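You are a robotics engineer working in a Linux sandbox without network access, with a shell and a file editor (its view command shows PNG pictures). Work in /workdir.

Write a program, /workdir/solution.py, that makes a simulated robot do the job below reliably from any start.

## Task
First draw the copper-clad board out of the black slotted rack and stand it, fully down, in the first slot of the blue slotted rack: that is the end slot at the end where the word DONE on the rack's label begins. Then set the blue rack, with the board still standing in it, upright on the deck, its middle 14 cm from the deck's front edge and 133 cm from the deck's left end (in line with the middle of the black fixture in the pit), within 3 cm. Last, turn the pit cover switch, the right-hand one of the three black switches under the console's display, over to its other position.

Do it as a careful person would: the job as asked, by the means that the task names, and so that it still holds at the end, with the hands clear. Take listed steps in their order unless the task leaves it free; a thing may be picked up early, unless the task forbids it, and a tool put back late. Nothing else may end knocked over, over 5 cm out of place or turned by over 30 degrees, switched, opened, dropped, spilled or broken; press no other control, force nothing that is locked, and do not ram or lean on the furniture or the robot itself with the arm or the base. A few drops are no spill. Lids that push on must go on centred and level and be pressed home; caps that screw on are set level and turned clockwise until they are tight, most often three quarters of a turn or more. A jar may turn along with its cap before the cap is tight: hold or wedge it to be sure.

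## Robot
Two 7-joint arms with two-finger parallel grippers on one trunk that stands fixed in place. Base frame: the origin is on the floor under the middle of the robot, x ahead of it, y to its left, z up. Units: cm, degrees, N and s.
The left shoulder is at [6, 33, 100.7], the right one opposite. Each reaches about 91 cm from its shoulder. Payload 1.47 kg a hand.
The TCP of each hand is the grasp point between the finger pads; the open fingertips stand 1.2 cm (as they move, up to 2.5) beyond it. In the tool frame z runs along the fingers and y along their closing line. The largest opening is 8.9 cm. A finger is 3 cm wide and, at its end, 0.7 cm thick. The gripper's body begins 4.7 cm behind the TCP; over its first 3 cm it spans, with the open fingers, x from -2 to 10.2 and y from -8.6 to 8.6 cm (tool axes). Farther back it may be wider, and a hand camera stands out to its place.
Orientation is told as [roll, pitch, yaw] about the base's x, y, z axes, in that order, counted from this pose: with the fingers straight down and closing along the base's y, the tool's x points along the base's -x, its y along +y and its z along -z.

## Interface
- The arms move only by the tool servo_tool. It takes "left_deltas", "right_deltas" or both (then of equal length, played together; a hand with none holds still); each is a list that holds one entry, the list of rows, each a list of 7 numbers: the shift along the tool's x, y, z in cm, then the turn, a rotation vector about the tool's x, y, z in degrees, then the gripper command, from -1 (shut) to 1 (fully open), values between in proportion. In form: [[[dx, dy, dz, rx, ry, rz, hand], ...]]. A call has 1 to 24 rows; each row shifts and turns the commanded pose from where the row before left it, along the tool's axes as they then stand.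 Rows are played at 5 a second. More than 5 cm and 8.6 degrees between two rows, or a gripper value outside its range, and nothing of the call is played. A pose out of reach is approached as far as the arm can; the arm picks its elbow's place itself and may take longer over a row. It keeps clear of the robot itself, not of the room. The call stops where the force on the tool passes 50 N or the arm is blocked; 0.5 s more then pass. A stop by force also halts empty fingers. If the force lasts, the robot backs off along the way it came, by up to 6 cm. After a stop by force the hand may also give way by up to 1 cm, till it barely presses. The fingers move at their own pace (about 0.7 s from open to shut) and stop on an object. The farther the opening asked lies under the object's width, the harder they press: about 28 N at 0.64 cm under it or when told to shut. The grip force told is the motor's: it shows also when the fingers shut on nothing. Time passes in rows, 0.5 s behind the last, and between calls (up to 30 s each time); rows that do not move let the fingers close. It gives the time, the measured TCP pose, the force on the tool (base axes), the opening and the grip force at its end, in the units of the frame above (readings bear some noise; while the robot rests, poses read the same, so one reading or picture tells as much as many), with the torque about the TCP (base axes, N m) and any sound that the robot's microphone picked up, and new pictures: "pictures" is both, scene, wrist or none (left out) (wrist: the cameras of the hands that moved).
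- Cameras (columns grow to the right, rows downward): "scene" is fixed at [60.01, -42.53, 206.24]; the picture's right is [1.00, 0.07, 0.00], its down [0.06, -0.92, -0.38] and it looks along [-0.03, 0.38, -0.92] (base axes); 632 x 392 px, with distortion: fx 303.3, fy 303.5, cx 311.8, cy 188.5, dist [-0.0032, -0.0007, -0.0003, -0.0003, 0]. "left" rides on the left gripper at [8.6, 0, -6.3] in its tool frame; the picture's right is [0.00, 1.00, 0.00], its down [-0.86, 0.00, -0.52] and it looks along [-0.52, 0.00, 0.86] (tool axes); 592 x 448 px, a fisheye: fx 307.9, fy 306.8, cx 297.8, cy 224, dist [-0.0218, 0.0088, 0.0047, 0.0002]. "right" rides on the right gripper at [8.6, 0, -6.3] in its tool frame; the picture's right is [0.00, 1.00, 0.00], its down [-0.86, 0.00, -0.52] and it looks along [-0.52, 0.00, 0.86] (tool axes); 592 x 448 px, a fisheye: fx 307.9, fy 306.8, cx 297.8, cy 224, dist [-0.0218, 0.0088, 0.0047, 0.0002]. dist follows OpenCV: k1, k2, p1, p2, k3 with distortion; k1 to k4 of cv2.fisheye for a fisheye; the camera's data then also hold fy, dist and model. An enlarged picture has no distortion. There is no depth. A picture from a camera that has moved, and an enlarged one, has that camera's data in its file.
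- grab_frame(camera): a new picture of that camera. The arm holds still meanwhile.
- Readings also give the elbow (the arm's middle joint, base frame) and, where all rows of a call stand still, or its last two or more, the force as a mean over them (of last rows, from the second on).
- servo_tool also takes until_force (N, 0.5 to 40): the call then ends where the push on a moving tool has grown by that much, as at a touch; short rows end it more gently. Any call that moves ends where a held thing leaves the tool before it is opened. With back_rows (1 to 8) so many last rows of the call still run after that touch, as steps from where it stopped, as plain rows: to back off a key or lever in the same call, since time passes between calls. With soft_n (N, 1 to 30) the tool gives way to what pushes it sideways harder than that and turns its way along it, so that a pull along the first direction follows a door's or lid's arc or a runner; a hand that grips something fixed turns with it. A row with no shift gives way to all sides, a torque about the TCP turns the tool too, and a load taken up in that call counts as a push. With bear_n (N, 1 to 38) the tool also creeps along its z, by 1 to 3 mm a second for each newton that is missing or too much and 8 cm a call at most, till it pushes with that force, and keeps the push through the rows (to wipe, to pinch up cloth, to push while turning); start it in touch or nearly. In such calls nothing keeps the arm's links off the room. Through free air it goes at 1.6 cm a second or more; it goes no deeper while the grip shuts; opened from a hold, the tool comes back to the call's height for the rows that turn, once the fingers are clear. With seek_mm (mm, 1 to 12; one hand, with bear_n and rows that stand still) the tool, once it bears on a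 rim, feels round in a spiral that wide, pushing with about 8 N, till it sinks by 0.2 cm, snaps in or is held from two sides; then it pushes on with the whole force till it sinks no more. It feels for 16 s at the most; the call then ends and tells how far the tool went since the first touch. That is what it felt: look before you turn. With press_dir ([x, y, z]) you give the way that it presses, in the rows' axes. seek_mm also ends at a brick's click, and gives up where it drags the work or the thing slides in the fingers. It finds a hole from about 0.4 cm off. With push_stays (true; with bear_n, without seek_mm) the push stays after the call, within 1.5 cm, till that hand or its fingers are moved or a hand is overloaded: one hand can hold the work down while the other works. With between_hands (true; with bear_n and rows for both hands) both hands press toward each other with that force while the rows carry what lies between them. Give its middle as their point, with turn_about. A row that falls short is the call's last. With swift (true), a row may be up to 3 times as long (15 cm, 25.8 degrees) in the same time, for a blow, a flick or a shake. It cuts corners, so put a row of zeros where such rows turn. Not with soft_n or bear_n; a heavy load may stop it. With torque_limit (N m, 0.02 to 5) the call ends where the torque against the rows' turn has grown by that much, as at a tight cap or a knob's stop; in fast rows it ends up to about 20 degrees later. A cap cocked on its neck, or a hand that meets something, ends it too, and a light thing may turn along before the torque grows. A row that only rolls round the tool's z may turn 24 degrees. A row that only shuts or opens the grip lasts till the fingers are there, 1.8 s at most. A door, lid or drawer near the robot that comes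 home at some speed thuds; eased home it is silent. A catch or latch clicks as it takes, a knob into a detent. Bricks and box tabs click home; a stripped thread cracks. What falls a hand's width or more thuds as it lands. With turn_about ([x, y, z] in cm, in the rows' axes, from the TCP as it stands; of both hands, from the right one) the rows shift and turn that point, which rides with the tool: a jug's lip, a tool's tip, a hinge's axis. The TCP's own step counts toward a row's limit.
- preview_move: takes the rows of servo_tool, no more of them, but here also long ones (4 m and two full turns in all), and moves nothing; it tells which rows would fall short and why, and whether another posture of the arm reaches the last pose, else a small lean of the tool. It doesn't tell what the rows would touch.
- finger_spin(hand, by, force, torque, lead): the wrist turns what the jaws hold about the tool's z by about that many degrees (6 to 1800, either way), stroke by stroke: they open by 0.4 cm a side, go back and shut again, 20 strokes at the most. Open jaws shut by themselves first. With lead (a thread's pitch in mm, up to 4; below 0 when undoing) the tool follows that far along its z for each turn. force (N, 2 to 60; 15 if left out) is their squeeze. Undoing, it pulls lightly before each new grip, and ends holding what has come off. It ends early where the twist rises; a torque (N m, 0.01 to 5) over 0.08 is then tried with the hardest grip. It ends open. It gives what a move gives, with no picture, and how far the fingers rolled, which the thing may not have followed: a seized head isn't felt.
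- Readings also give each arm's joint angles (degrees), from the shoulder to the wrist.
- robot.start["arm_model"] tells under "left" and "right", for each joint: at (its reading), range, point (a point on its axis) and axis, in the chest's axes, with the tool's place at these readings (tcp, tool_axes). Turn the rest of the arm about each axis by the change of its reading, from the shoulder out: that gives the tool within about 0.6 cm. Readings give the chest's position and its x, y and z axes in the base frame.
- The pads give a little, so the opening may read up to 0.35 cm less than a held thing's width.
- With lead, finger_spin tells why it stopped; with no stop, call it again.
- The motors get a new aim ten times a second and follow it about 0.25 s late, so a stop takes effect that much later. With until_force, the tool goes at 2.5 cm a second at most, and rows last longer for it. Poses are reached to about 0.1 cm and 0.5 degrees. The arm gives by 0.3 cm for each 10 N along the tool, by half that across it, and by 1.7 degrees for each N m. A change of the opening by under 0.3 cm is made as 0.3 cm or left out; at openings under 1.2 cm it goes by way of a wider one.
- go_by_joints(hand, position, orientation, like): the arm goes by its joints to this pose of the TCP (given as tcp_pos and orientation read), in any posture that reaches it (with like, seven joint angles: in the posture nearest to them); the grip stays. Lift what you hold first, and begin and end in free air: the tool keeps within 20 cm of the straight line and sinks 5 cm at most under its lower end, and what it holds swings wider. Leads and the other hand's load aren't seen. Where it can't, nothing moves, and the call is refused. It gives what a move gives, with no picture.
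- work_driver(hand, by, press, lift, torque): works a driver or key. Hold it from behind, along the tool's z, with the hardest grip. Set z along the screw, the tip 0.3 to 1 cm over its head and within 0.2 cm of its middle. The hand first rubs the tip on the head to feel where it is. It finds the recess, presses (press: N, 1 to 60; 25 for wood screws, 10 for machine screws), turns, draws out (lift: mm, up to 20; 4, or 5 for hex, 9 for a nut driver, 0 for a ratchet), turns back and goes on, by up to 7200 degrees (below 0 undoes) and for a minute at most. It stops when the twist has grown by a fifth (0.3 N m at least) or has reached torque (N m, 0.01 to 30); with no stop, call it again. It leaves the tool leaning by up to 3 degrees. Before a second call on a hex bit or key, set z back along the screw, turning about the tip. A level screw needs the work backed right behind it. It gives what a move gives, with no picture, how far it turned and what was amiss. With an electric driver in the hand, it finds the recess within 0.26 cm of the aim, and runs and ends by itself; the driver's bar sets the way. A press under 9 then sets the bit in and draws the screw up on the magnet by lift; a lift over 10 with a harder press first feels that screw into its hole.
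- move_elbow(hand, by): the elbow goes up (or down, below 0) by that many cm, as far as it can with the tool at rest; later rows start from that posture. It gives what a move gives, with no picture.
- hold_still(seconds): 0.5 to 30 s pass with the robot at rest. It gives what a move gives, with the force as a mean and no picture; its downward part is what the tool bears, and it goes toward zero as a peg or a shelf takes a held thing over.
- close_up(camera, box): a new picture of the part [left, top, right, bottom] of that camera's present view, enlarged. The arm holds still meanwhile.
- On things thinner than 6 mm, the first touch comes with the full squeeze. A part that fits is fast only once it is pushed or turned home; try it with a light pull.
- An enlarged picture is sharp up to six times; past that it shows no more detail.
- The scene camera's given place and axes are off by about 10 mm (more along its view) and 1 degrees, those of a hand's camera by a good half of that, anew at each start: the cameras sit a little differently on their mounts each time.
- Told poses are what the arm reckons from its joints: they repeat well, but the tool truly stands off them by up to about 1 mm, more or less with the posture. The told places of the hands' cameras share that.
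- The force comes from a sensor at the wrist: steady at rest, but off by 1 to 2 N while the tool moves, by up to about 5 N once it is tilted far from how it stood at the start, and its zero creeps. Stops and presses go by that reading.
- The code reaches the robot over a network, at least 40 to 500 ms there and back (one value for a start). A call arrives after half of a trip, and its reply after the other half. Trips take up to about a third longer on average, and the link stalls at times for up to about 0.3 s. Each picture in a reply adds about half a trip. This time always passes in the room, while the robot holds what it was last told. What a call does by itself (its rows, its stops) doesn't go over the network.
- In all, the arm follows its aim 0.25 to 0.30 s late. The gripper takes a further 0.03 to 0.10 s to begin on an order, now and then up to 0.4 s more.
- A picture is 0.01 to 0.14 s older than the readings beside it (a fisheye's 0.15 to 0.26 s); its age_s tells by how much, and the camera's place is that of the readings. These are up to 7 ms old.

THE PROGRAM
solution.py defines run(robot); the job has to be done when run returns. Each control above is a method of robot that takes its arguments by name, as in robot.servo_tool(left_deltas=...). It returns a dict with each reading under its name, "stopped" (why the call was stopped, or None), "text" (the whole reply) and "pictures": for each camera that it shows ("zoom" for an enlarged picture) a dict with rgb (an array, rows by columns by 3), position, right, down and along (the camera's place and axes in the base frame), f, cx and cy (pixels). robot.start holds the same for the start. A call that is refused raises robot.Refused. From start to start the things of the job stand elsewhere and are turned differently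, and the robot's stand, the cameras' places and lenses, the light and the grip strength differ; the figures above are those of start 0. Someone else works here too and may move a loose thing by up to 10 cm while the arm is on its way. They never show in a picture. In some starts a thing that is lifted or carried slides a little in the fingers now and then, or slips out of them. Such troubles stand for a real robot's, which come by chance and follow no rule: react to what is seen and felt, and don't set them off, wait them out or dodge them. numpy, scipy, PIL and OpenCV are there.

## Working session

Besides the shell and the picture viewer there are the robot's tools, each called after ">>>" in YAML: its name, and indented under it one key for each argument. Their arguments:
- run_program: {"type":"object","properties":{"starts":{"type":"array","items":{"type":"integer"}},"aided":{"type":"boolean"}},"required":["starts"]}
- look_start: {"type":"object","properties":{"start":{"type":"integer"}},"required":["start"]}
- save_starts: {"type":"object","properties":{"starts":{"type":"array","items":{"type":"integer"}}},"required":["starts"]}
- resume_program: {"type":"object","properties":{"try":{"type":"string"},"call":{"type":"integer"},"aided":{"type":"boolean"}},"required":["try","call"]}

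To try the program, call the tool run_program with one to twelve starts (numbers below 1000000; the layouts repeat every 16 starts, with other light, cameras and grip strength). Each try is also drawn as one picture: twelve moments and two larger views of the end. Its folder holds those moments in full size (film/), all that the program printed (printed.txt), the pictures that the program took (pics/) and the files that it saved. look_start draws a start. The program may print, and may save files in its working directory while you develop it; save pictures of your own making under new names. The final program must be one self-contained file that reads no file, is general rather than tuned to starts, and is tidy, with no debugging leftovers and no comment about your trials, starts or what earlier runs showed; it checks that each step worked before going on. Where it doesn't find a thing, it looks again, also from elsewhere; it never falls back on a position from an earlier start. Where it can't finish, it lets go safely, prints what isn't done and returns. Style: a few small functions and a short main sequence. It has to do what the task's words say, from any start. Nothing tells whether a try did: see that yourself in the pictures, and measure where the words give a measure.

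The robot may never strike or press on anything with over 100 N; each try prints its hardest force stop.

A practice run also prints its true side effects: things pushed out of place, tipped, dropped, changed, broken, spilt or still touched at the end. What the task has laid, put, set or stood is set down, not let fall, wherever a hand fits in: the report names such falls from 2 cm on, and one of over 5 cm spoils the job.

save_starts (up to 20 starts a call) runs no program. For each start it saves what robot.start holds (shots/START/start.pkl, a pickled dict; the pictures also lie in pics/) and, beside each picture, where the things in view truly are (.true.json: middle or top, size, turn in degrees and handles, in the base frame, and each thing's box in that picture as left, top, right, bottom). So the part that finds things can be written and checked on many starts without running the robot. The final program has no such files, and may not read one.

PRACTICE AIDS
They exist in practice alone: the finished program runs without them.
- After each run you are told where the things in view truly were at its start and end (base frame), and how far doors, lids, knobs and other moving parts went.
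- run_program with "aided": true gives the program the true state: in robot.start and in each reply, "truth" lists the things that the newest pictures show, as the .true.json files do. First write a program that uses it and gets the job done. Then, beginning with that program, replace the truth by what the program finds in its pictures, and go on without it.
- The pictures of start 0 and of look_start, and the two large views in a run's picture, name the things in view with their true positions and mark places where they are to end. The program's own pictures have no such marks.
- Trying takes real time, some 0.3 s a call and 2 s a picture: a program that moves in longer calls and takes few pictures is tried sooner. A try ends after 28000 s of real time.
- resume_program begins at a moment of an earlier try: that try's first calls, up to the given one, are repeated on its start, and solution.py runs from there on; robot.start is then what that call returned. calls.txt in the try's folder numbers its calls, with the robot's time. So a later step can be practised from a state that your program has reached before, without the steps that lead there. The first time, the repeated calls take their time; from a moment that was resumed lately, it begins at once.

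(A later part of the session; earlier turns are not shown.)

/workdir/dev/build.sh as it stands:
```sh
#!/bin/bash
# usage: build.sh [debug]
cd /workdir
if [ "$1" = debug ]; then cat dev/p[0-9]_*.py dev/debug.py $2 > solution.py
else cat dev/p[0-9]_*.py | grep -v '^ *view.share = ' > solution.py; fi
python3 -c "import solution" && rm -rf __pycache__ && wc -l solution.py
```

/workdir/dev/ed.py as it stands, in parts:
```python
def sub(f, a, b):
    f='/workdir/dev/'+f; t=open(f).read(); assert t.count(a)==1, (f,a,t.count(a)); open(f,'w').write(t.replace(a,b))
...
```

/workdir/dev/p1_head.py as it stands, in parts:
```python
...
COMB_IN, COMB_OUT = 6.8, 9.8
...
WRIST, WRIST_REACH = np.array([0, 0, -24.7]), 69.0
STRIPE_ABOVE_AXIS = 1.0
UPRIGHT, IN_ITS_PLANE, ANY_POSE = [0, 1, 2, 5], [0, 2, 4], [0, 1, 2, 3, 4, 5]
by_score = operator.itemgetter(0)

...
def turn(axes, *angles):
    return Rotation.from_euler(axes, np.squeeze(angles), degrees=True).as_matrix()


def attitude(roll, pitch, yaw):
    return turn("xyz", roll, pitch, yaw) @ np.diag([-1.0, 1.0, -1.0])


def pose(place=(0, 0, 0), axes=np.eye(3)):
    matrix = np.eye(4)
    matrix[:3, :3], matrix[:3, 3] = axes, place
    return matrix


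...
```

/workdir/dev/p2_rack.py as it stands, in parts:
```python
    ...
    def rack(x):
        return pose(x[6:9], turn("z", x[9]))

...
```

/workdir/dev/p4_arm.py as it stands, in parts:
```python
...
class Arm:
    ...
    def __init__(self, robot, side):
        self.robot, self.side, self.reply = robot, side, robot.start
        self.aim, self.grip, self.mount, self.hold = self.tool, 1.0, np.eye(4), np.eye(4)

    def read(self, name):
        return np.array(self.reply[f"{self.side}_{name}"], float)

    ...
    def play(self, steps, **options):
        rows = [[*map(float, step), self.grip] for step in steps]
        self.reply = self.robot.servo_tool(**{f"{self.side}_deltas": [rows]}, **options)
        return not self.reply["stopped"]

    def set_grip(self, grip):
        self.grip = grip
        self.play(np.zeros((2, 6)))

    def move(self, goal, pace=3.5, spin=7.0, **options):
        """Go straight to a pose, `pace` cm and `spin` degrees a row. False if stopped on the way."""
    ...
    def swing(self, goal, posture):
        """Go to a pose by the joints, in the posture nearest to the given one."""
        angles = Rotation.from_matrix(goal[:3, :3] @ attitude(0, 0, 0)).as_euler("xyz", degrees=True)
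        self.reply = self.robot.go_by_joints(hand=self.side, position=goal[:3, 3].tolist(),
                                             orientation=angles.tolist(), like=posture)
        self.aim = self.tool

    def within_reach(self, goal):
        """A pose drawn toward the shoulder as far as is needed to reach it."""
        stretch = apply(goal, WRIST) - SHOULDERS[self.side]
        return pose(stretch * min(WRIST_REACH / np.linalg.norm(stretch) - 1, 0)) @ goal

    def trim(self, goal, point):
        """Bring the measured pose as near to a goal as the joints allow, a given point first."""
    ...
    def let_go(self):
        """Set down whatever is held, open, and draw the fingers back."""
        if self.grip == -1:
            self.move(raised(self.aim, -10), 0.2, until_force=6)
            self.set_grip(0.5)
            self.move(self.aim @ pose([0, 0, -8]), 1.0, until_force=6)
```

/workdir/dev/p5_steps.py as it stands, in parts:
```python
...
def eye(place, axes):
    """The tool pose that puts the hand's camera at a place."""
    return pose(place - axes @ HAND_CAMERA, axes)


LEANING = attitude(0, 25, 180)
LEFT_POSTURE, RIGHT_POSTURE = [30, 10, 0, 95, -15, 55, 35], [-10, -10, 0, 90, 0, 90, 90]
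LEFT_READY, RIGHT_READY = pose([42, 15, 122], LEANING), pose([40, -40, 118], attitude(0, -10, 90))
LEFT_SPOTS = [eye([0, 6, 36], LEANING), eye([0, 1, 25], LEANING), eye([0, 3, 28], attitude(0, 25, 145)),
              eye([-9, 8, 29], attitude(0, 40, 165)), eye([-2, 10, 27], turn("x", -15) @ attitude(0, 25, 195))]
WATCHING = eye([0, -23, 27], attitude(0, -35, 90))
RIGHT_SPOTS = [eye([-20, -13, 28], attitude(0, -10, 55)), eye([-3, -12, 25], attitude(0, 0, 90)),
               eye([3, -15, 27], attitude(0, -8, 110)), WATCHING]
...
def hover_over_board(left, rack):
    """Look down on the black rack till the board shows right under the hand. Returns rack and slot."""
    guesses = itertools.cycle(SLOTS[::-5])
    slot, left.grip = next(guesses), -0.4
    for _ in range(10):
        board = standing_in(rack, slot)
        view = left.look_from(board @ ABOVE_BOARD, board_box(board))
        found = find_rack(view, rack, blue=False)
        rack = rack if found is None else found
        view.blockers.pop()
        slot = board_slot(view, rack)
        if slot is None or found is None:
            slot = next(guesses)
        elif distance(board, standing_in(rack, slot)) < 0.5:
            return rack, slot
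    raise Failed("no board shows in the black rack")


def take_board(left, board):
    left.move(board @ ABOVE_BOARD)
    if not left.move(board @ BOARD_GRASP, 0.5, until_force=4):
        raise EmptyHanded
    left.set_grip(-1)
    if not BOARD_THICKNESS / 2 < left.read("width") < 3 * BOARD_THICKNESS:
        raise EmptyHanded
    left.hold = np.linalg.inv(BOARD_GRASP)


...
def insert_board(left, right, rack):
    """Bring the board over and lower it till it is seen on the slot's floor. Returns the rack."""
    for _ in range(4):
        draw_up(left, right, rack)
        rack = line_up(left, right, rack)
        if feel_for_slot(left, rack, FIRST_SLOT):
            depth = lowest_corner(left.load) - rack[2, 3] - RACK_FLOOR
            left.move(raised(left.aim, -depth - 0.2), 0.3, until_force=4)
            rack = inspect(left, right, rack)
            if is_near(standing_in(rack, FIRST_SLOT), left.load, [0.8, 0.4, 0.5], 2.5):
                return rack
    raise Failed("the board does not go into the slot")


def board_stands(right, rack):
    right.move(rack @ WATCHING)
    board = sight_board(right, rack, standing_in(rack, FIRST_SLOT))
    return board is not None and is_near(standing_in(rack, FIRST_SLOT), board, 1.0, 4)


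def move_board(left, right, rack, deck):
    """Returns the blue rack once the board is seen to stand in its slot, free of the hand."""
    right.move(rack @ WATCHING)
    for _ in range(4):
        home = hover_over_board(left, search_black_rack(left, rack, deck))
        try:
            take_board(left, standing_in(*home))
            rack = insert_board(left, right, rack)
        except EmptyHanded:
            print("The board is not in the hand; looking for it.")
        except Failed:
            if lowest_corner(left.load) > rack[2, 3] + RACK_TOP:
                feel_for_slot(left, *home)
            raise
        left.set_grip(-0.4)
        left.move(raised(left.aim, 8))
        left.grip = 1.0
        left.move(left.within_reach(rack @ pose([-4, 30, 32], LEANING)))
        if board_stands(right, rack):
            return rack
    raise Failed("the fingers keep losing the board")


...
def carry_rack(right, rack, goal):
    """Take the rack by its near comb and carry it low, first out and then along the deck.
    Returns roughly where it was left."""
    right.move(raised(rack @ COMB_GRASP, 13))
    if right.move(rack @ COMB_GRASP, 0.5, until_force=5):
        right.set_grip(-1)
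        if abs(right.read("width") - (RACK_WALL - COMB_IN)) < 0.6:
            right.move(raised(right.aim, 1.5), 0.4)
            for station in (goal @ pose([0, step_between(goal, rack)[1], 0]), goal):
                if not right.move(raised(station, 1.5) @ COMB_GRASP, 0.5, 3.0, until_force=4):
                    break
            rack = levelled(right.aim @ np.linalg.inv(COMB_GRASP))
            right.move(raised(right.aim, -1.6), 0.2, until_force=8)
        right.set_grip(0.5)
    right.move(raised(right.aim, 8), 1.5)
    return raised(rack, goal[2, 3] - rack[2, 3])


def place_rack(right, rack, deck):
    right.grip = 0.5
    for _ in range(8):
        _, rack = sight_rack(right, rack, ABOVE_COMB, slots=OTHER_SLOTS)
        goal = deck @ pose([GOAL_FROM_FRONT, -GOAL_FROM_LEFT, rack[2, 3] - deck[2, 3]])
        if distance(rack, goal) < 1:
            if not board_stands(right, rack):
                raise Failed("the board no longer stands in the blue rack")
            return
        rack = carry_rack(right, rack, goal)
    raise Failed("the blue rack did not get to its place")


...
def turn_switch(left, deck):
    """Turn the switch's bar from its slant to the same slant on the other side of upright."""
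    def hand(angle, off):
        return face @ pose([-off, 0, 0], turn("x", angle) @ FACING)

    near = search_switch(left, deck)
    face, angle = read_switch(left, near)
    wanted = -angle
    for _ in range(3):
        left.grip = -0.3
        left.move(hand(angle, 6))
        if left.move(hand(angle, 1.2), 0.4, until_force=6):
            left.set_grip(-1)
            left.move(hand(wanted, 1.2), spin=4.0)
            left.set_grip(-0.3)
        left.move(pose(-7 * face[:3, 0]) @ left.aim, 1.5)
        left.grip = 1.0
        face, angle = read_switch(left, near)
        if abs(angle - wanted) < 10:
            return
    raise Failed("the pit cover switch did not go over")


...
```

```bash
cd /workdir/dev && cat p2_rack.py p3_find.py
```

```text
# ---------------------------------------------------------------- finding the racks

def teeth_model(slots=SLOTS):
    """The outlines of the tops of a rack's teeth round its empty slots."""
    edges = []
    for comb, side in itertools.product((-1, 1), repeat=2):
        for x, slot in itertools.product(np.linspace(COMB_IN + 0.5, COMB_OUT - 0.5, 4), slots):
            edges.append([[comb * x, slot + side * SLOT_HALF, RACK_TOP], [0, -side * 0.3, 0]])
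        for tooth in slots + side * 0.38:
            edges.append([[comb * COMB_OUT, tooth, RACK_TOP], [comb * 0.4, 0, 0]])
            edges.append([[comb * COMB_IN, tooth, RACK_TOP], [-comb * 0.4, 0, 0]])
    return *np.array(edges).swapaxes(0, 1), [0, 0, 1]


def teeth_image(view, blue):
    """An image in which the teeth's tops are brighter than all around them."""
    return view.rgb[..., 2] - 0.7 * view.rgb[..., 0] if blue else view.grey


def plan_view(view, frame, blue):
    """At the height of the teeth, 1 mm a cell: log brightness, rack colour, and what is seen."""
    cells = np.arange(-250, 250) / 10
    points = apply(frame, lattice(cells, cells, RACK_TOP)[:, :, 0])
    shade = np.log(view.sample(view.grey, points) + 5)
    colour = view.sample(view.blue, points)
    if not blue:
        colour = (ndimage.maximum_filter(colour, 7) < 0.5) & (shade < np.log(np.median(view.grey) + 5))
    return shade, ndimage.grey_closing(colour.astype(np.float32), 7), view.sees(points)


def align_to_teeth(view, near, blue):
    """Turn a frame along the slots and lift it till their spacing in the picture is right."""
    frame = pose(near[:3, 3])
    shade, colour, seen = plan_view(view, frame, blue)
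    detail = np.clip(shade - ndimage.gaussian_filter(shade, 4), -0.2, 0.2) * colour * seen
    power = ndimage.gaussian_filter(abs(np.fft.fftshift(np.fft.fft2(detail, (1024, 1024)))) ** 2, 3)
    waves = lattice(*[(np.arange(1024) - 512) / 102.4] * 2, 0)[:, :, 0]
    power *= (abs(np.linalg.norm(waves, axis=-1) - 1) < 0.25) & (waves[..., 1] >= 0)
    blobs = ndimage.label(power > 0.5 * power.max())[0]
    peak = blobs == blobs.flat[power.argmax()]
    wave = np.average(waves[peak], axis=0, weights=power[peak] + 1e-9)
    rise = (view.camera[2, 3] - frame[2, 3] - RACK_TOP) * (1 - np.linalg.norm(wave))
    return frame @ pose(axes=turn("z", np.degrees(np.arctan2(-wave[0], wave[1])))), rise


def match_combs(view, frame, blue, slots):
    """Move a nearly aligned frame to where two rows of dark slots and the rack's colour fit best."""
    shade, colour, seen = plan_view(view, frame, blue)
    shade = ndimage.gaussian_filter(shade, (1.5, 0.7))
    groove = np.minimum(np.roll(shade, 5, 1), np.roll(shade, -5, 1)) - shade
    groove = np.float32((np.clip(groove / 0.15, 0, 1) * colour - 0.3) * seen)
    colour = np.float32((colour - 0.5) * seen)
    cells, trials = np.arange(-115, 116) / 10, []
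    for yaw in range(-7, 8):
        x, y, _ = (lattice(cells, cells, 0)[:, :, 0] @ turn("z", yaw)).transpose(2, 0, 1)
        combs = np.float32((abs(x) > COMB_IN) & (abs(x) < COMB_OUT) & (abs(y - slots.mean()) < len(slots) / 2))
        score = cv2.filter2D(groove, -1, combs * np.maximum(-np.cos(2 * np.pi * y), 0))
        score = (score + 0.2 * cv2.filter2D(colour, -1, combs))[90:-90, 90:-90]
        cell = np.array(np.unravel_index(score.argmax(), score.shape))
        trials.append((score.max(), pose([*(cell - 160) / 10, 0], turn("z", yaw))))
    return frame @ max(trials, key=by_score)[1]


def fit_teeth(view, rack, blue, free, slots):
    """Fit a rack's pose to its teeth's edges, also trying either comb a slot further along."""
    image, model = teeth_image(view, blue), teeth_model(slots)
    skew = np.degrees(1 / (COMB_IN + COMB_OUT))
    skips = [pose([0, (near + far) / 2, 0], turn("z", (far - near) * skew))
             for near, far in ((1, 1), (-1, -1), (1, 0), (-1, 0), (0, 1), (0, -1))]
    share, rack = fit_edges(view, image, rack, model, free)
    while True:
        rival = max((fit_edges(view, image, rack @ skip, model, free) for skip in skips), key=by_score)
        if rival[0] < share + 0.04:
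            return share, rack
        share, rack = rival


def find_rack(view, near, blue=True, free=UPRIGHT, slots=SLOTS):
    """The pose of the blue or the black rack within 16 cm of `near`, or None."""
    frame, rise = align_to_teeth(view, near, blue)
    for lift in [0] if free == UPRIGHT else [rise, 0]:
        share, rack = fit_teeth(view, match_combs(view, raised(frame, lift), blue, slots), blue, free, slots)
        view.share = share
        if share > (0.75 if blue else 0.5):
            return rack
    return None


def solve_mount(views, sightings):
    """From several sightings of the blue rack: the camera's true seat on the hand, the rack's
    pose, and the typical error in pixels of the view that fits worst."""
    model = teeth_model()
    matches = [match_edges(v, teeth_image(v, True), s, model) for v, s in zip(views, sightings)]

    def rack(x):
        return pose(x[6:9], turn("z", x[9]))

    def errors(x):
        for view in views:
            view.mount = twist(x[:6])
        return [edge_errors(view, rack(x), found) for view, found in zip(views, matches)]

    start = np.r_[np.zeros(6), sightings[0][:3, 3], heading(sightings[0])]
    x = least_squares(lambda x: np.concatenate([*errors(x), x[:6]]), start, loss="soft_l1").x
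    return twist(x[:6]), rack(x), max(np.median(abs(e)) for e in errors(x))


def glimpse_blue_rack(robot):
    """The blue rack's rough pose from the scene camera, or None."""
    view = View(robot.grab_frame(camera="scene")["pictures"]["scene"])
    mask = cv2.morphologyEx(view.blue.astype(np.uint8), cv2.MORPH_CLOSE, np.ones((5, 5)))
    _, _, stats, middles = cv2.connectedComponentsWithStats(mask)
    areas = np.r_[0, stats[1:, cv2.CC_STAT_AREA]]
    if areas.max() < 400:
        return None
    middle, size = middles[areas.argmax()], np.sqrt(areas.max())
    near = view.camera[:3, 3] + view.ray(middle) * view.focal[0] * 2 * COMB_OUT / size
    box = np.clip([middle - size, middle + size], 0, view.grey.shape[::-1]).ravel().astype(int).tolist()
    zoom = View(robot.close_up(camera="scene", box=box)["pictures"]["zoom"])
    rack = find_rack(zoom, pose(near - [0, 0, RACK_TOP]), free=ANY_POSE)
    return None if rack is None else levelled(rack)


def label_shows(view, rack):
    """Whether the blue rack's pale label is on the side that faces the robot."""
    label = apply(rack, lattice(-RACK_WALL, np.linspace(-4, 4, 33), np.linspace(1.6, 2.8, 5)))
    view.share = view.sample(view.blue, label).mean()
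    return view.sample(view.blue, label).mean() < 0.8


# ---------------------------------------------------------------- finding the board

def border_model():
    """The line where the board's pale border meets its darker copper."""
    half_x, half_z = BOARD_HALF - BORDER
    edges = []
    for end, share in itertools.product((-1, 1), np.linspace(-0.9, 0.9, 16)):
        edges.append([[share * half_x, 0, end * half_z], [0, 0, -end * 0.6]])
        edges.append([[end * half_x, 0, share * half_z], [-end * 0.6, 0, 0]])
    return *np.array(edges).swapaxes(0, 1), [0, 1, 0]


def board_slot(view, rack):
    """The y in a rack of the slot over which the board's pale top edge shows, or None."""
    ys = np.arange(-105, 106) / 10
    points = apply(rack, lattice(np.linspace(-9, 9, 37), ys, SEATED + BOARD_HALF[1])[:, :, 0])
    shade = np.log(view.sample(view.rgb.min(2), points) + 10)
    sides = np.array([np.roll(shade, 5, 1), np.roll(shade, -5, 1)])
    ridge = np.clip(shade - sides.max(0), 0, 0.4) + np.clip(shade - sides.min(0), 0, 0.6)
    score = np.mean(ridge * view.sees(points), 0) * (abs(ys) < 10)
    view.share = score.max(), ys[score.argmax()], score[abs(ys - ys[score.argmax()]) > 0.7].max()
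    return np.floor(ys[score.argmax()]) + 0.5 if score.max() > 0.45 else None


def fit_board_face(view, board):
    """From a view of its face: the board's pose after any sliding or turning in its plane."""
    paleness = view.rgb.min(2)
    model = points, reaches, _ = border_model()
    probes = np.array([points - reaches / 2, points + reaches / 2, points - 1.6 * reaches])[:, ::3]
    shade = np.log(cv2.GaussianBlur(paleness, (0, 0), 0.7) + 10)
    shifts = lattice(np.arange(-2, 2.1, 0.25), 0, np.arange(-5.5, 2, 0.25)).reshape(-1, 3)
    trials = []
    for angle in np.arange(-30, 31, 1.5):
        swing = pose([0, 0, GRASP_HEIGHT], turn("y", angle)) @ pose([0, 0, -GRASP_HEIGHT])
        probed = view.sample(shade, apply(board, apply(swing, probes)[:, None] + shifts[:, None]))
        score = np.clip(probed[0] - probed[1:], -0.3, 0.3).mean((0, 2))
        trials.append((score.max(), pose(shifts[score.argmax()]) @ swing))
    score, change = max(trials, key=by_score)
    share, board = fit_edges(view, paleness, board @ change, model, IN_ITS_PLANE)
    view.share = score, share
    return board if score > 0.09 and share > 0.35 else None


def fit_board_edge(view, board):
    """From the holding hand's camera: the board's pose refined across its plane."""
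    side = -1 if step_between(board, view.camera)[1] > 0 else 1
    points = lattice(np.linspace(0, 9, 90), side * BOARD_THICKNESS / 2, BOARD_HALF[1]).reshape(-1, 3)
    model = points, np.tile([0, side * 0.25, 0], (len(points), 1)), [0, 0, 1]
    share, fitted = fit_edges(View(view.picture, view.mount), view.rgb[..., 0], board, model, [1, 5])
    change = abs(step_between(board, fitted))
    view.share = share, step_between(board, fitted)[[1, 5]]
    return fitted if share > 0.4 and change[1] < 0.3 and change[5] < 1.8 else board


def lowest_corner(board):
    return apply(board, lattice([-BOARD_HALF[0], BOARD_HALF[0]], 0, -BOARD_HALF[1]))[..., 2].min()


def standing_in(rack, slot):
    return rack @ pose([0, slot, SEATED])


# ---------------------------------------------------------------- finding the deck and the switch

def sharp_edges(view, points):
    """How sharply brightness or hue change along the first axis of a 1 mm grid; 0 within noise."""
    red, green, blue = (np.log(view.sample(view.rgb[..., k], points) + 10) for k in range(3))
    layers = np.array([(red + green + blue) / 3, 2.5 * (blue - green)])
    fine, coarse = (ndimage.gaussian_filter(layers, (0, width, 3), order=(0, 1, 0)) for width in (1.5, 6))
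    strength = np.linalg.norm(fine - coarse, axis=0)
    return np.maximum(strength - 0.004 - 2 * np.median(strength), 0) * view.sees(points)


def brink_points(view, height):
    """Points at a height, four to the cm, on edges that run across the view with a bare stretch behind."""
    x, y, _ = view.camera[:3, 3]
    grid = lattice(x + np.arange(-32, 12, 0.1), y + np.arange(-35, 35, 0.25), height)[:, :, 0]
    strength = sharp_edges(view, grid)
    crest = strength == ndimage.maximum_filter1d(strength, 17, axis=0)
    behind = np.roll(ndimage.maximum_filter1d(strength, 51, axis=0), -40, axis=0)
    return grid[crest & (np.minimum(strength, 0.03) > 5 * behind)]


def find_front_edge(views, height):
    """A frame on the deck's front edge, x to the back: the brink that is longest in all views, or None."""
    brinks, trials = [brink_points(view, height) for view in views], []
    for yaw in np.arange(-12, 12.1, 0.1):
        counts = [np.histogram(points @ turn("z", yaw)[:, 0], 1000, (0, 100))[0] for points in brinks]
        length = np.prod(ndimage.gaussian_filter1d(np.multiply(counts, 1.5), 2.4), 0) ** (1 / len(views))
        trials.append((length.max(), pose(axes=turn("z", yaw)) @ pose([length.argmax() / 10, 0, height])))
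    length, frame = max(trials, key=by_score)
    return frame if length > 15 else None


def find_deck_corner(view, front):
    """The front edge's frame moved to where that edge ends at the first long edge across it, or None."""
    ys = step_between(front, view.camera)[1] + np.arange(0, 48, 0.1)
    grid = apply(front, lattice(np.arange(1, 26, 0.25), ys, 0)[:, :, 0].swapaxes(0, 1))
    strength = np.percentile(sharp_edges(view, grid), 60, axis=1)
    first = np.argmax(strength > 0)
    corner = front @ pose([0, ys[first + strength[first:first + 10].argmax()], 0])
    grid = apply(corner, lattice(np.arange(-4, 4, 0.1), np.arange(-4, 4.1, 0.25), 0)[:, :, 0])
    rim = sharp_edges(view, grid)[32:48].max(0)
    view.share = strength[first:first + 10].max(), rim[:12].mean(), rim[-12:].mean()
    return corner if first and rim[:12].mean() > 2 * rim[-12:].mean() else None


def dark_patches(grey, level):
    """Labels of the patches darker than a level, with their holes filled."""
    return ndimage.label(ndimage.binary_fill_holes(ndimage.binary_opening(grey < level)))


def switch_pixel(view, deck):
    """The pixel of the right-hand one of the three black switches under the display, or None."""
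    ahead = pose(view.camera[:3, 3], deck[:3, :3])
    points = apply(ahead, lattice(300, np.arange(350, -350, -1), np.arange(0, -500, -1))[0].swapaxes(0, 1))
    red, green, blue = (view.sample(view.rgb[..., k], points) for k in range(3))
    glow = (green > 1.4 * np.maximum(red, blue) + 10) & view.sees(points)
    words = ndimage.find_objects(ndimage.label(ndimage.maximum_filter(glow, (3, 15)))[0])
    if not words:
        return None
    rows, columns = max(words, key=lambda box: box[1].stop - box[1].start)
    width = columns.stop - columns.start
    under = np.s_[rows.stop:rows.stop + int(0.75 * width),
                  max(columns.start - width // 2, 0):columns.stop + width // 2]
    panel = np.max([red, green, blue], 0)[under]
    if panel.size < 400:
        return None
    patches, _ = dark_patches(panel, 0.5 * np.median(panel))
    knobs = []
    for label, box in enumerate(ndimage.find_objects(patches), 1):
        patch = patches[box] == label
        if 0.1 * width < min(patch.shape) and max(patch.shape) < 0.35 * width and patch.mean() > 0.25:
            knobs.append((patch.sum(), *ndimage.center_of_mass(patches == label)))
    if len(knobs) < 3:
        return None
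    left, middle, right = sorted(np.array(sorted(knobs)[-3:])[:, 1:], key=lambda knob: knob[1])
    if np.linalg.norm(left + right - 2 * middle) > 0.1 * width:
        return None
    return view.project(points[under][round(right[0]), round(right[1])])


def stripe_pixels(view):
    """The two ends of the white stripe on the switch that fills a close-up, or None."""
    grey = cv2.GaussianBlur(view.grey, (0, 0), 1.5)
    patches, count = dark_patches(grey, 0.6 * np.median(grey))
    if not count:
        return None
    height, width = grey.shape
    central = patches[height // 4:-height // 4, width // 4:-width // 4]
    knob = patches == 1 + np.bincount(central.ravel(), minlength=2)[1:].argmax()
    marks, count = ndimage.label(knob & (grey > (np.median(grey[knob]) + np.percentile(grey[knob], 99)) / 2))
    if not count:
        return None
    pixels = np.argwhere(marks == 1 + np.bincount(marks.ravel())[1:].argmax())[:, ::-1]
    if len(pixels) < 100:
        return None
    spread, axes = np.linalg.eigh(np.cov(pixels.T))
    half = axes[:, 1] * np.sqrt(3 * spread[1]) * -np.sign(axes[1, 1])
    return pixels.mean(0) + [-half, half] if spread[1] > 5 * spread[0] else None


def stripe_angle(view, ends, face):
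    """The stripe's angle, clockwise from upright, on a plane (a frame with x as its normal)."""
    eye = apply(np.linalg.inv(face), view.camera[:3, 3])
    low, high = (ray * -eye[0] / ray[0] for ray in (face[:3, :3].T @ view.ray(end) for end in ends))
    return np.degrees(np.arctan2(low[1] - high[1], high[2] - low[2]))
```

```bash
cd /workdir && ls; ls -d */*416* 2>/dev/null; cat dev/sh.sh; cat dev/stat.py; cat dev/ed.py; cat dev/debug.py
```

```text
dev
pics
runs
shots
solution.py
start0
runs/015_start416
#!/bin/bash
grep -v "grab_frame" /workdir/runs/$1/full.txt | sed 's/  */ /g; s/ T\[[^]]*\]//; s/ q\[[^]]*\]//; s/servo_tool//; s/\[ /[/g; s/ \]/]/g; s/copper-clad //; s/ (left hand).*//; s/^ //'
import sys,re,glob,numpy as np
for r in sorted(sum((glob.glob(f'/workdir/runs/{a}*') for a in sys.argv[1:]),[])):
    t=open(r+'/full.txt').read()
    sh=[float(x) for x in re.findall(r'= find_rack V\d+ -> .* ([\d.]+)\n',t)]
    face=[(float(a),float(b)) for a,b in re.findall(r'= fit_board_face .*\(([-\d.]+), ([\d.]+)\)',t)]
    taps=sum(x.count('STOP') for x in re.findall(r'> feel_for_slot.*?= feel_for_slot',t,re.S))
    F=max(np.linalg.norm([float(x) for x in f.split()]) for f in re.findall(r' F\[(.*?)\]',t))
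    print(r.split('start')[1],'None',len(re.findall(r'= (?:find|fit|board|switch|glimpse).*-> None',t)),'rack',sorted(sh)[:4],'face',np.min(face,0) if face else '','cal',re.findall(r'solve_mount.*, ([\d.]+)\)',t),'miss',taps,'stops',t.count('STOP'),'F%.0f'%F,'reach',t.count('reach'))
def sub(f, a, b):
    f='/workdir/dev/'+f; t=open(f).read(); assert t.count(a)==1, (f,a,t.count(a)); open(f,'w').write(t.replace(a,b))
def between(f, a, b, new):
    f='/workdir/dev/'+f; t=open(f).read(); i=t.index(a); j=t.index(b,i); open(f,'w').write(t[:i]+new+t[j:])


# ======== development logging ========
import pickle as _pk, time as _tm, traceback as _tb
np.set_printoptions(precision=2, suppress=True, linewidth=250)
_F = []; _P = []; _T = {}; _S = dict(n=0, depth=0)
def _fmt(x):
    if isinstance(x, np.ndarray) and x.shape == (4, 4): return "P" + str(np.r_[x[:3, 3], Rotation.from_matrix(x[:3, :3]).as_euler("xyz", degrees=True)])
    if isinstance(x, (tuple, list)): return "(" + ", ".join(map(_fmt, x)) + ")"
    if isinstance(x, View): return f"V{x.picture.get('no')}"
    if isinstance(x, Arm): return x.side
    if isinstance(x, (float, np.floating)): return f"{x:.3f}"
    return str(x)[:100]
def _log(s): _F.append("  " * _S["depth"] + s)
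def _wrap(name, nest):
    f = globals()[name]
    def g(*a, **k):
        if nest: _log(f"> {name}"); _S["depth"] += 1
        if a and isinstance(a[0], View):
            _P[a[0].picture["no"]].update(mount=a[0].mount, blockers=list(a[0].blockers))
            _P[a[0].picture["no"]].setdefault("calls", []).append((name, a[1:], k))
        try: r = f(*a, **k)
        finally: _S["depth"] -= nest
        sh = _fmt(getattr(a[0], "share", "")) if a and isinstance(a[0], View) else ""
        _log(f"= {name} {_fmt(a[0]) if sh else ''} -> {_fmt(r)} {sh}")
        _S[name] = _S.get(name, 0) + 1
        return r
    globals()[name] = g
for _n in "fit_board_edge find_rack solve_mount label_shows board_slot fit_board_face find_front_edge find_deck_corner switch_pixel stripe_angle triangulate glimpse_blue_rack is_seated".split():
    if _n in globals(): _wrap(_n, 0)
for _n in "feel_for_slot search_blue_rack calibrate survey_deck search_black_rack hover_over_board sight_board board_stands move_board take_board draw_up line_up insert_board carry_rack place_rack search_switch read_switch turn_switch".split():
    if _n in globals(): _wrap(_n, 1)
class _Robot:
    def __init__(self, r): self.r, self.start, self.Refused = r, r.start, r.Refused
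    def __getattr__(self, name):
        def call(**k):
            out = getattr(self.r, name)(**k); _S["n"] += 1
            s = f"#{_S['n']} {name}"
            side = k.get("hand") or next((x[:-7] for x in k if x.endswith("_deltas")), None)
            if side and name != "preview_move":
                g = lambda x: np.array(out[f"{side}_{x}"])
                s += f" {side} t={out['time']} {g('tcp_pos')} {g('orientation')} F{g('ft_force')} T{g('torque')} w{g('width')} q{g('joint angles').round().astype(int)} {k.get('until_force', '')}"
                if out["stopped"]: s += " STOP " + out["stopped"][:150]
                s += "".join(" " + l for l in out["text"].split("\n") if "heard" in l or "reach" in l)
            for c, p in (out.get("pictures") or {}).items():
                p["no"] = len(_P); _P.append(dict(pic=p, truth=out.get("truth"), call=_S["n"])); s += f" V{p['no']} {k}"
            for t in out.get("truth") or []:
                if t["name"] not in ("copper-clad board", "done rack", "waiting rack", "first cover switch"): continue
                v = np.array([*t["centre"], t["tilt"] / 20, (t["yaw"] if "rack" in t["name"] else 0) / 10] if "switch" not in t["name"] else [*t["pivot"], t.get("now", 0) / 10])
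                if t["name"] not in _T or abs(v - _T[t["name"]]).max() > 0.015: s += f"\n{'  ' * _S['depth']}      TRUE {t['name']} {v}"; _T[t["name"]] = v
            _log(s)
            return out
        return call
_run = run
def run(robot):
    try: _run(_Robot(robot))
    except Exception: print(_tb.format_exc()[-400:])
    finally:
        open("full.txt", "w").write("\n".join(_F) + "\n"); _pk.dump(_P, open("log.pkl", "wb"))
        print({k: _S.get(k) for k in ("n", "solve_mount", "take_board", "line_up", "draw_up", "carry_rack", "read_switch")}, len(_P))
```

```bash
cd /workdir && dev/sh.sh 015_start416 | tail -40
```

```text
#84  right t=175.2 [55.47 -44.7 112.8] [0. -35.1 89.7] F[0.2 -1.1 -0.1] w6.68 
> sight_board
#85  right t=176.4 [55.47 -44.68 112.81] [0. -35.1 89.8] F[0.2 -1.2 -0.2] w6.68 
= fit_board_face V27 -> P[55.23 -24.83 93.68 -0. -0.2 -0.18] (0.203, 0.844)
= sight_board -> P[55.23 -24.83 93.68 -0. -0.2 -0.18] 
= board_stands -> True 
= place_rack -> None 
> turn_switch
> search_switch
#87  left t=179.4 [61.37 17.99 115.92] [0. 72.8 179.3] F[0.3 0.7 0.7] w8.89 
= switch_pixel -> [399.6 141.89] 
#89  left t=181.9 [61.26 6. 115.94] [0.2 73.2 179.7] F[0.2 0.8 1.] w8.89 
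= switch_pixel -> [309.19 140.] 
= triangulate -> ([91.45 5.02 104.64], 0.036) 
= search_switch -> P[91.45 5.02 104.64 0. 0. -0.] 
> read_switch
#91  left t=184.9 [78.31 11.88 107.61] [0.1 73.2 179.7] F[0.1 1. 0.9] w8.89 
#93 close_up V31 {'camera': 'left', 'box': [361, 130, 446, 216]}
#94  left t=187.2 [78.28 0.88 105.61] [0.1 73.2 179.7] F[0.1 0.9 0.8] w8.89 
#96 close_up V33 {'camera': 'left', 'box': [191, 96, 285, 191]}
= triangulate -> ([89.06 5.57 105.81], 0.026) 
= stripe_angle -> -30.253 
= stripe_angle -> -30.371 
= read_switch -> (P[89.06 5.07 104.95 0. 0. -0.], -30.312) 
#97  left t=189.7 [82.92 4.89 104.91] [63.3 55.6 -122.] F[0.1 1. 0.7] w3.12 
#98  left t=193.3 [87.7 4.86 104.95] [63.3 55.6 -122.] F[0. 0.9 0.9] w3.12 6
#99  left t=194.4 [87.72 4.97 104.88] [63.2 55.6 -122.1] F[0.7 0.7 1.1] w0.83 STOP stopped in row 1
#100  left t=198.6 [87.71 5.14 104.88] [-62.3 55.7 121.9] F[-1.4 4.1 1.4] w0.83 heard: click
#101  left t=199.9 [87.72 4.96 104.86] [-63.5 55.6 120.4] F[0. 0.8 0.7] w3.12 
#102  left t=201.9 [80.73 5.01 104.92] [-63.5 55.6 120.4] F[0.1 0.7 0.7] w3.12 
> read_switch
#103  left t=204.0 [78.36 12. 107.62] [-0.2 73. 179.4] F[0.4 0.7 0.5] w8.89 
#105 close_up V35 {'camera': 'left', 'box': [363, 130, 449, 216]}
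#106  left t=206.2 [78.3 1.02 105.54] [-0.2 73. 179.4] F[0.1 1. 0.4] w8.89 
#108 close_up V37 {'camera': 'left', 'box': [192, 95, 287, 190]}
= triangulate -> ([89.11 4.56 105.79], 0.019) 
= stripe_angle -> 29.794 
= stripe_angle -> 29.759 
= read_switch -> (P[89.11 5.05 104.93 0. 0. -0.], 29.776) 
= turn_switch -> None 
```

```bash
cd /workdir/dev && cp -r /workdir/dev /tmp/dev_backup_015 && python3 - <<'E'
from ed import *
sub('p1_head.py', "STRIPE_ABOVE_AXIS = 1.0\n", "STRIPE_ABOVE_AXIS = 1.0\nSHUT, NARROW, WIDE, FULLY_OPEN = 0.0, 2.8, 6.7, 8.9\n")
sub('p4_arm.py', "self.aim, self.grip, self.mount, self.hold = self.tool, 1.0, np.eye(4), np.eye(4)", "self.aim, self.opening = self.tool, FULLY_OPEN\n        self.mount, self.hold = np.eye(4), np.eye(4)")
sub('p4_arm.py', "[[*map(float, step), self.grip] for step in steps]", "[[*map(float, step), 2 * self.opening / FULLY_OPEN - 1] for step in steps]")
sub('p4_arm.py', """    def set_grip(self, grip):
        self.grip = grip
""", """    def set_fingers(self, opening):
        self.opening = opening
""")
sub('p4_arm.py', "if self.grip == -1:", "if self.opening == SHUT:")
sub('p4_arm.py', "self.set_grip(0.5)", "self.set_fingers(WIDE)")
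t=open('p5_steps.py').read()
t=t.replace("""            left.set_grip(-1)
            left.move(hand(wanted, 1.2), spin=4.0)""", """            left.trim(hand(angle, 1.2), face[:3, 3])
            for opening in (1.3, 0.8, SHUT):
                left.set_fingers(opening)
            left.move(hand(wanted, 1.2) @ np.linalg.inv(hand(angle, 1.2)) @ left.aim, spin=4.0)""")
for a,b in (("set_grip(-1)","set_fingers(SHUT)"),("set_grip(-0.4)","set_fingers(NARROW)"),("set_grip(-0.3)","set_fingers(NARROW)"),("set_grip(0.5)","set_fingers(WIDE)"),
  ("slot, left.grip = next(guesses), -0.4","slot, left.opening = next(guesses), NARROW"),(".grip = 1.0",".opening = FULLY_OPEN"),(".grip = 0.5",".opening = WIDE"),(".grip = -0.3",".opening = NARROW"),
  ("[0.8, 0.4, 0.5], 2.5","[0.8, 0.4, 0.8], 2.5"),("board, 1.0, 4)","board, 1.2, 4)")):
    assert a in t, a
    t=t.replace(a,b)
open('p5_steps.py','w').write(t)
E
grep -n "grip" p*.py; ./sh.sh 015_start416 | sed -n 1,200p | grep -E "^#" | cut -c1-150 | tail -60
```

```text
p1_head.py:149:def gripper_boxes(tool, opening):
p1_head.py:150:    """Boxes round the gripper's body, fingers and finger links."""
p4_arm.py:71:        return View(picture, self.mount, [*gripper_boxes(self.tool, self.read("width")), *blockers])
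#26  right t=50.9 [45.99 -12.42 109.18] [0.1 -10. 55.6] F[0. -0.8 -0.2] w8.89 
#28  right t=55.5 [57.51 -10.57 104.49] [0.2 0. 90.3] F[-0.2 0. 0.] w8.89 
#30  right t=59.0 [60.35 -13.34 107.78] [0.1 -7.9 110.5] F[0.1 -0.2 -0.1] w8.89 
#32  right t=62.7 [60.59 -19.51 112.65] [0.2 -35. 90.3] F[0.3 -1. 0.] w8.89 
#34  right t=65.9 [60.4 -19.63 112.73] [0.3 -35. 89.8] F[0.2 -1. -0.1] w8.89 
#35  left t=68.3 [59.39 19.68 109.86] [0. 25.2 180.] F[0.2 0.5 0.5] w8.89 
#37  left t=72.2 [65.1 23.63 105.7] [-0.1 25.1 179.9] F[0. 0.5 0.3] w2.68 
#39  left t=75.6 [65.09 23.53 105.71] [-0.2 25.1 179.9] F[-0.2 0.6 0.3] w2.68 
#40  left t=79.8 [65. 23.57 97.89] [-0.1 25.1 179.9] F[0. 0.4 0.5] w2.68 4
#41  left t=81.1 [65. 23.56 97.89] [-0.1 25.1 -179.6] F[0.3 0.1 0.1] w0.13 
#42  left t=84.7 [65.04 23.56 105.15] [-0.1 25.1 -179.6] F[0. 0.8 -1.] w0.13 
#43  right t=86.0 [60.41 -19.62 112.74] [0.2 -35. 89.8] F[0.1 -1.1 -0.2] w8.89 
#45  left t=92.0 [62.65 11.7 105.14] [-0.1 25.5 179.9] F[-0.3 0.5 -0.8] w0.13 2.5
#46  left t=97.4 [60.37 0.02 105.19] [0.3 25.5 179.7] F[-0.2 0.8 -1.3] w0.13 2.5
#47  left t=98.5 [60.36 -0.02 105.19] [0.3 25.5 179.8] F[-0.3 0.6 -1.2] w0.13 2.5
#49  right t=102.1 [60.41 -19.63 112.74] [0.2 -35. 89.8] F[0.2 -1.2 -0.3] w8.89 
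#51  left t=104.2 [60.56 0.05 105.79] [0.2 24.2 -179.8] F[0.1 0.2 -1.] w0.13 2.5
#53  right t=107.3 [60.41 -19.62 112.74] [0.2 -35. 89.8] F[0.4 -1.2 -0.3] w8.89 
#55  left t=109.8 [60.63 0.15 104.5] [0.2 24.2 -179.8] F[0.3 0.6 -0.9] w0.13 2.5
#56  left t=111.0 [60.44 0.25 104.28] [0.2 24.2 -179.8] F[-0.1 0.5 -0.9] w0.13 
#57  left t=114.5 [60.45 0.26 102.81] [0.2 24.2 -179.8] F[0.1 0.7 -0.9] w0.13 2.5
#58  left t=118.1 [60.37 0.21 99.32] [0.3 23.8 -179.7] F[0.1 0.5 -1.] w0.13 4 STOP stopped in row 15
#60  right t=121.7 [60.41 -19.62 112.74] [0.2 -35. 89.8] F[0.4 -1.3 -0.3] w8.89 
#62  left t=123.6 [60.37 0.22 99.37] [0.4 24.3 180.] F[0.1 0.5 0.5] w2.68 
#63  left t=125.2 [60.28 0.2 107.36] [0.4 24.3 180.] F[0. 0.5 0.4] w2.68 
#64  left t=127.8 [56.41 22.79 117.92] [0. 25. 179.9] F[-0.1 0.4 0.5] w8.89 
#65  right t=129.1 [60.68 -19.52 112.63] [0.2 -35. 90.3] F[0.2 -1.1 -0.1] w8.89 
#66  right t=130.3 [60.67 -19.52 112.62] [0.2 -35. 90.3] F[0.2 -1.1 0.] w8.89 
#68  right t=133.2 [54.6 -10.25 107.87] [-0.1 -0.1 90.5] F[-0.3 -0.5 0.] w6.68 
#70  right t=137.0 [51.84 -6.77 102.69] [0.2 0. 90.1] F[-0.2 -0.4 -0.1] w6.68 
#71  right t=142.5 [51.81 -6.8 91.19] [0.2 0. 90.1] F[0. -0.1 -0.2] w6.68 5
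#72  right t=144.1 [51.75 -6.83 89.75] [0.2 0. 90.1] F[0.1 -0.6 0.] w6.68 5
#73  right t=146.1 [51.78 -6.85 89.78] [0. 0. 90.] F[0.7 -0.7 -0.2] w3.48 
#74  right t=147.9 [51.69 -6.85 91.28] [0.4 -0.1 90.] F[-0.2 -0.4 -6.9] w3.48 
#75  right t=150.9 [46.75 -6.86 91.27] [0.3 0. 89.9] F[0.1 -0.4 -7.] w3.48 4
#76  right t=156.4 [46.77 -18.53 91.29] [0.3 0. 89.9] F[0. -0.1 -6.6] w3.48 4
#77  right t=161.8 [46.82 -30.36 91.25] [0.4 0. 89.9] F[0.1 -0.1 -6.6] w3.48 4
#78  right t=163.4 [46.83 -31.74 91.25] [0.3 0. 89.9] F[0.1 -0.3 -6.7] w3.48 4
#79  right t=165.8 [46.83 -31.77 90.31] [-0.7 -0.7 90.] F[-0.8 -0.6 -5.] w3.48 8 STOP stopped in row 9 (right hand): the force on the tool changed by 
#80  right t=167.0 [46.95 -31.78 90.32] [-0.7 -0.7 89.9] F[0.1 -0.6 -0.1] w6.68 
#81  right t=169.2 [46.92 -31.75 98.29] [-0.7 -0.7 89.9] F[-0.1 -0.3 -0.1] w6.68 
#82  right t=171.1 [49.48 -35.57 108.06] [0. -0.2 90.] F[0. -0.5 -0.1] w6.68 
#84  right t=175.2 [55.47 -44.7 112.8] [0. -35.1 89.7] F[0.2 -1.1 -0.1] w6.68 
#85  right t=176.4 [55.47 -44.68 112.81] [0. -35.1 89.8] F[0.2 -1.2 -0.2] w6.68 
#87  left t=179.4 [61.37 17.99 115.92] [0. 72.8 179.3] F[0.3 0.7 0.7] w8.89 
#89  left t=181.9 [61.26 6. 115.94] [0.2 73.2 179.7] F[0.2 0.8 1.] w8.89 
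#91  left t=184.9 [78.31 11.88 107.61] [0.1 73.2 179.7] F[0.1 1. 0.9] w8.89 
#93 close_up V31 {'camera': 'left', 'box': [361, 130, 446, 216]}
#94  left t=187.2 [78.28 0.88 105.61] [0.1 73.2 179.7] F[0.1 0.9 0.8] w8.89 
#96 close_up V33 {'camera': 'left', 'box': [191, 96, 285, 191]}
#97  left t=189.7 [82.92 4.89 104.91] [63.3 55.6 -122.] F[0.1 1. 0.7] w3.12 
#98  left t=193.3 [87.7 4.86 104.95] [63.3 55.6 -122.] F[0. 0.9 0.9] w3.12 6
#99  left t=194.4 [87.72 4.97 104.88] [63.2 55.6 -122.1] F[0.7 0.7 1.1] w0.83 STOP stopped in row 1
#100  left t=198.6 [87.71 5.14 104.88] [-62.3 55.7 121.9] F[-1.4 4.1 1.4] w0.83 heard: click
#101  left t=199.9 [87.72 4.96 104.86] [-63.5 55.6 120.4] F[0. 0.8 0.7] w3.12 
#102  left t=201.9 [80.73 5.01 104.92] [-63.5 55.6 120.4] F[0.1 0.7 0.7] w3.12 
#103  left t=204.0 [78.36 12. 107.62] [-0.2 73. 179.4] F[0.4 0.7 0.5] w8.89 
#105 close_up V35 {'camera': 'left', 'box': [363, 130, 449, 216]}
#106  left t=206.2 [78.3 1.02 105.54] [-0.2 73. 179.4] F[0.1 1. 0.4] w8.89 
#108 close_up V37 {'camera': 'left', 'box': [192, 95, 287, 190]}
```

```bash
cd /workdir/dev && python3 - <<'E'
from ed import *
sub('p5_steps.py', """        left.opening = NARROW
        left.move(hand(angle, 6))
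        if left.move(hand(angle, 1.2), 0.4, until_force=6):
            left.trim(hand(angle, 1.2), face[:3, 3])
""", """        grasp, left.opening = hand(angle, 1.2), NARROW
        left.move(hand(angle, 6))
        if left.move(grasp, 0.4, until_force=6):
            left.trim(grasp, face[:3, 3])
""")
sub('p5_steps.py', "left.move(hand(wanted, 1.2) @ np.linalg.inv(hand(angle, 1.2)) @ left.aim, spin=4.0)", "left.move(left.aim @ np.linalg.inv(grasp) @ hand(wanted, 1.2), spin=4.0)")
E
./build.sh debug; awk 'length>110' ../solution.py | head -20; sed -n '/^def turn_switch/,/^# ----/p' p5_steps.py
```

```text
1022 solution.py
        combs = np.float32((abs(x) > COMB_IN) & (abs(x) < COMB_OUT) & (abs(y - slots.mean()) < len(slots) / 2))
              eye([-9, 8, 29], attitude(0, 40, 165)), eye([-2, 10, 27], turn("x", -15) @ attitude(0, 25, 195))]
            left.swing(left.within_reach(pose([rack[0, 3] - back, y, rack[2, 3] + 32], LEANING)), LEFT_POSTURE)
    if isinstance(x, np.ndarray) and x.shape == (4, 4): return "P" + str(np.r_[x[:3, 3], Rotation.from_matrix(x[:3, :3]).as_euler("xyz", degrees=True)])
for _n in "fit_board_edge find_rack solve_mount label_shows board_slot fit_board_face find_front_edge find_deck_corner switch_pixel stripe_angle triangulate glimpse_blue_rack is_seated".split():
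for _n in "feel_for_slot search_blue_rack calibrate survey_deck search_black_rack hover_over_board sight_board board_stands move_board take_board draw_up line_up insert_board carry_rack place_rack search_switch read_switch turn_switch".split():
                s += f" {side} t={out['time']} {g('tcp_pos')} {g('orientation')} F{g('ft_force')} T{g('torque')} w{g('width')} q{g('joint angles').round().astype(int)} {k.get('until_force', '')}"
                p["no"] = len(_P); _P.append(dict(pic=p, truth=out.get("truth"), call=_S["n"])); s += f" V{p['no']} {k}"
                if t["name"] not in ("copper-clad board", "done rack", "waiting rack", "first cover switch"): continue
                v = np.array([*t["centre"], t["tilt"] / 20, (t["yaw"] if "rack" in t["name"] else 0) / 10] if "switch" not in t["name"] else [*t["pivot"], t.get("now", 0) / 10])
                if t["name"] not in _T or abs(v - _T[t["name"]]).max() > 0.015: s += f"\n{'  ' * _S['depth']}      TRUE {t['name']} {v}"; _T[t["name"]] = v
        print({k: _S.get(k) for k in ("n", "solve_mount", "take_board", "line_up", "draw_up", "carry_rack", "read_switch")}, len(_P))
def turn_switch(left, deck):
    """Turn the switch's bar from its slant to the same slant on the other side of upright."""
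    def hand(angle, off):
        return face @ pose([-off, 0, 0], turn("x", angle) @ FACING)

    near = search_switch(left, deck)
    face, angle = read_switch(left, near)
    wanted = -angle
    for _ in range(3):
        grasp, left.opening = hand(angle, 1.2), NARROW
        left.move(hand(angle, 6))
        if left.move(grasp, 0.4, until_force=6):
            left.trim(grasp, face[:3, 3])
            for opening in (1.3, 0.8, SHUT):
                left.set_fingers(opening)
            left.move(left.aim @ np.linalg.inv(grasp) @ hand(wanted, 1.2), spin=4.0)
            left.set_fingers(NARROW)
        left.move(pose(-7 * face[:3, 0]) @ left.aim, 1.5)
        left.opening = FULLY_OPEN
        face, angle = read_switch(left, near)
        if abs(angle - wanted) < 10:
            return
    raise Failed("the pit cover switch did not go over")


# ---------------------------------------------------------------- the job
```

```bash
cd /workdir/dev && python3 - <<'E'
from ed import *
sub('p2_rack.py', """        combs = np.float32((abs(x) > COMB_IN) & (abs(x) < COMB_OUT) & (abs(y - slots.mean()) < len(slots) / 2))
""", """        slotted = abs(y - slots.mean()) < len(slots) / 2
        combs = np.float32(slotted & (abs(x) > COMB_IN) & (abs(x) < COMB_OUT))
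""")
sub('p5_steps.py', """LEFT_SPOTS = [eye([0, 6, 36], LEANING), eye([0, 1, 25], LEANING), eye([0, 3, 28], attitude(0, 25, 145)),
              eye([-9, 8, 29], attitude(0, 40, 165)), eye([-2, 10, 27], turn("x", -15) @ attitude(0, 25, 195))]
""", """LEFT_SPOTS = [eye([0, 6, 36], LEANING), eye([0, 1, 25], LEANING),
              eye([0, 3, 28], attitude(0, 25, 145)), eye([-9, 8, 29], attitude(0, 40, 165)),
              eye([-2, 10, 27], turn("x", -15) @ attitude(0, 25, 195))]
""")
sub('p5_steps.py', """            left.swing(left.within_reach(pose([rack[0, 3] - back, y, rack[2, 3] + 32], LEANING)), LEFT_POSTURE)
""", """            spot = pose([rack[0, 3] - back, y, rack[2, 3] + 32], LEANING)
            left.swing(left.within_reach(spot), LEFT_POSTURE)
""")
E
./build.sh debug
```

```text
1025 solution.py
```

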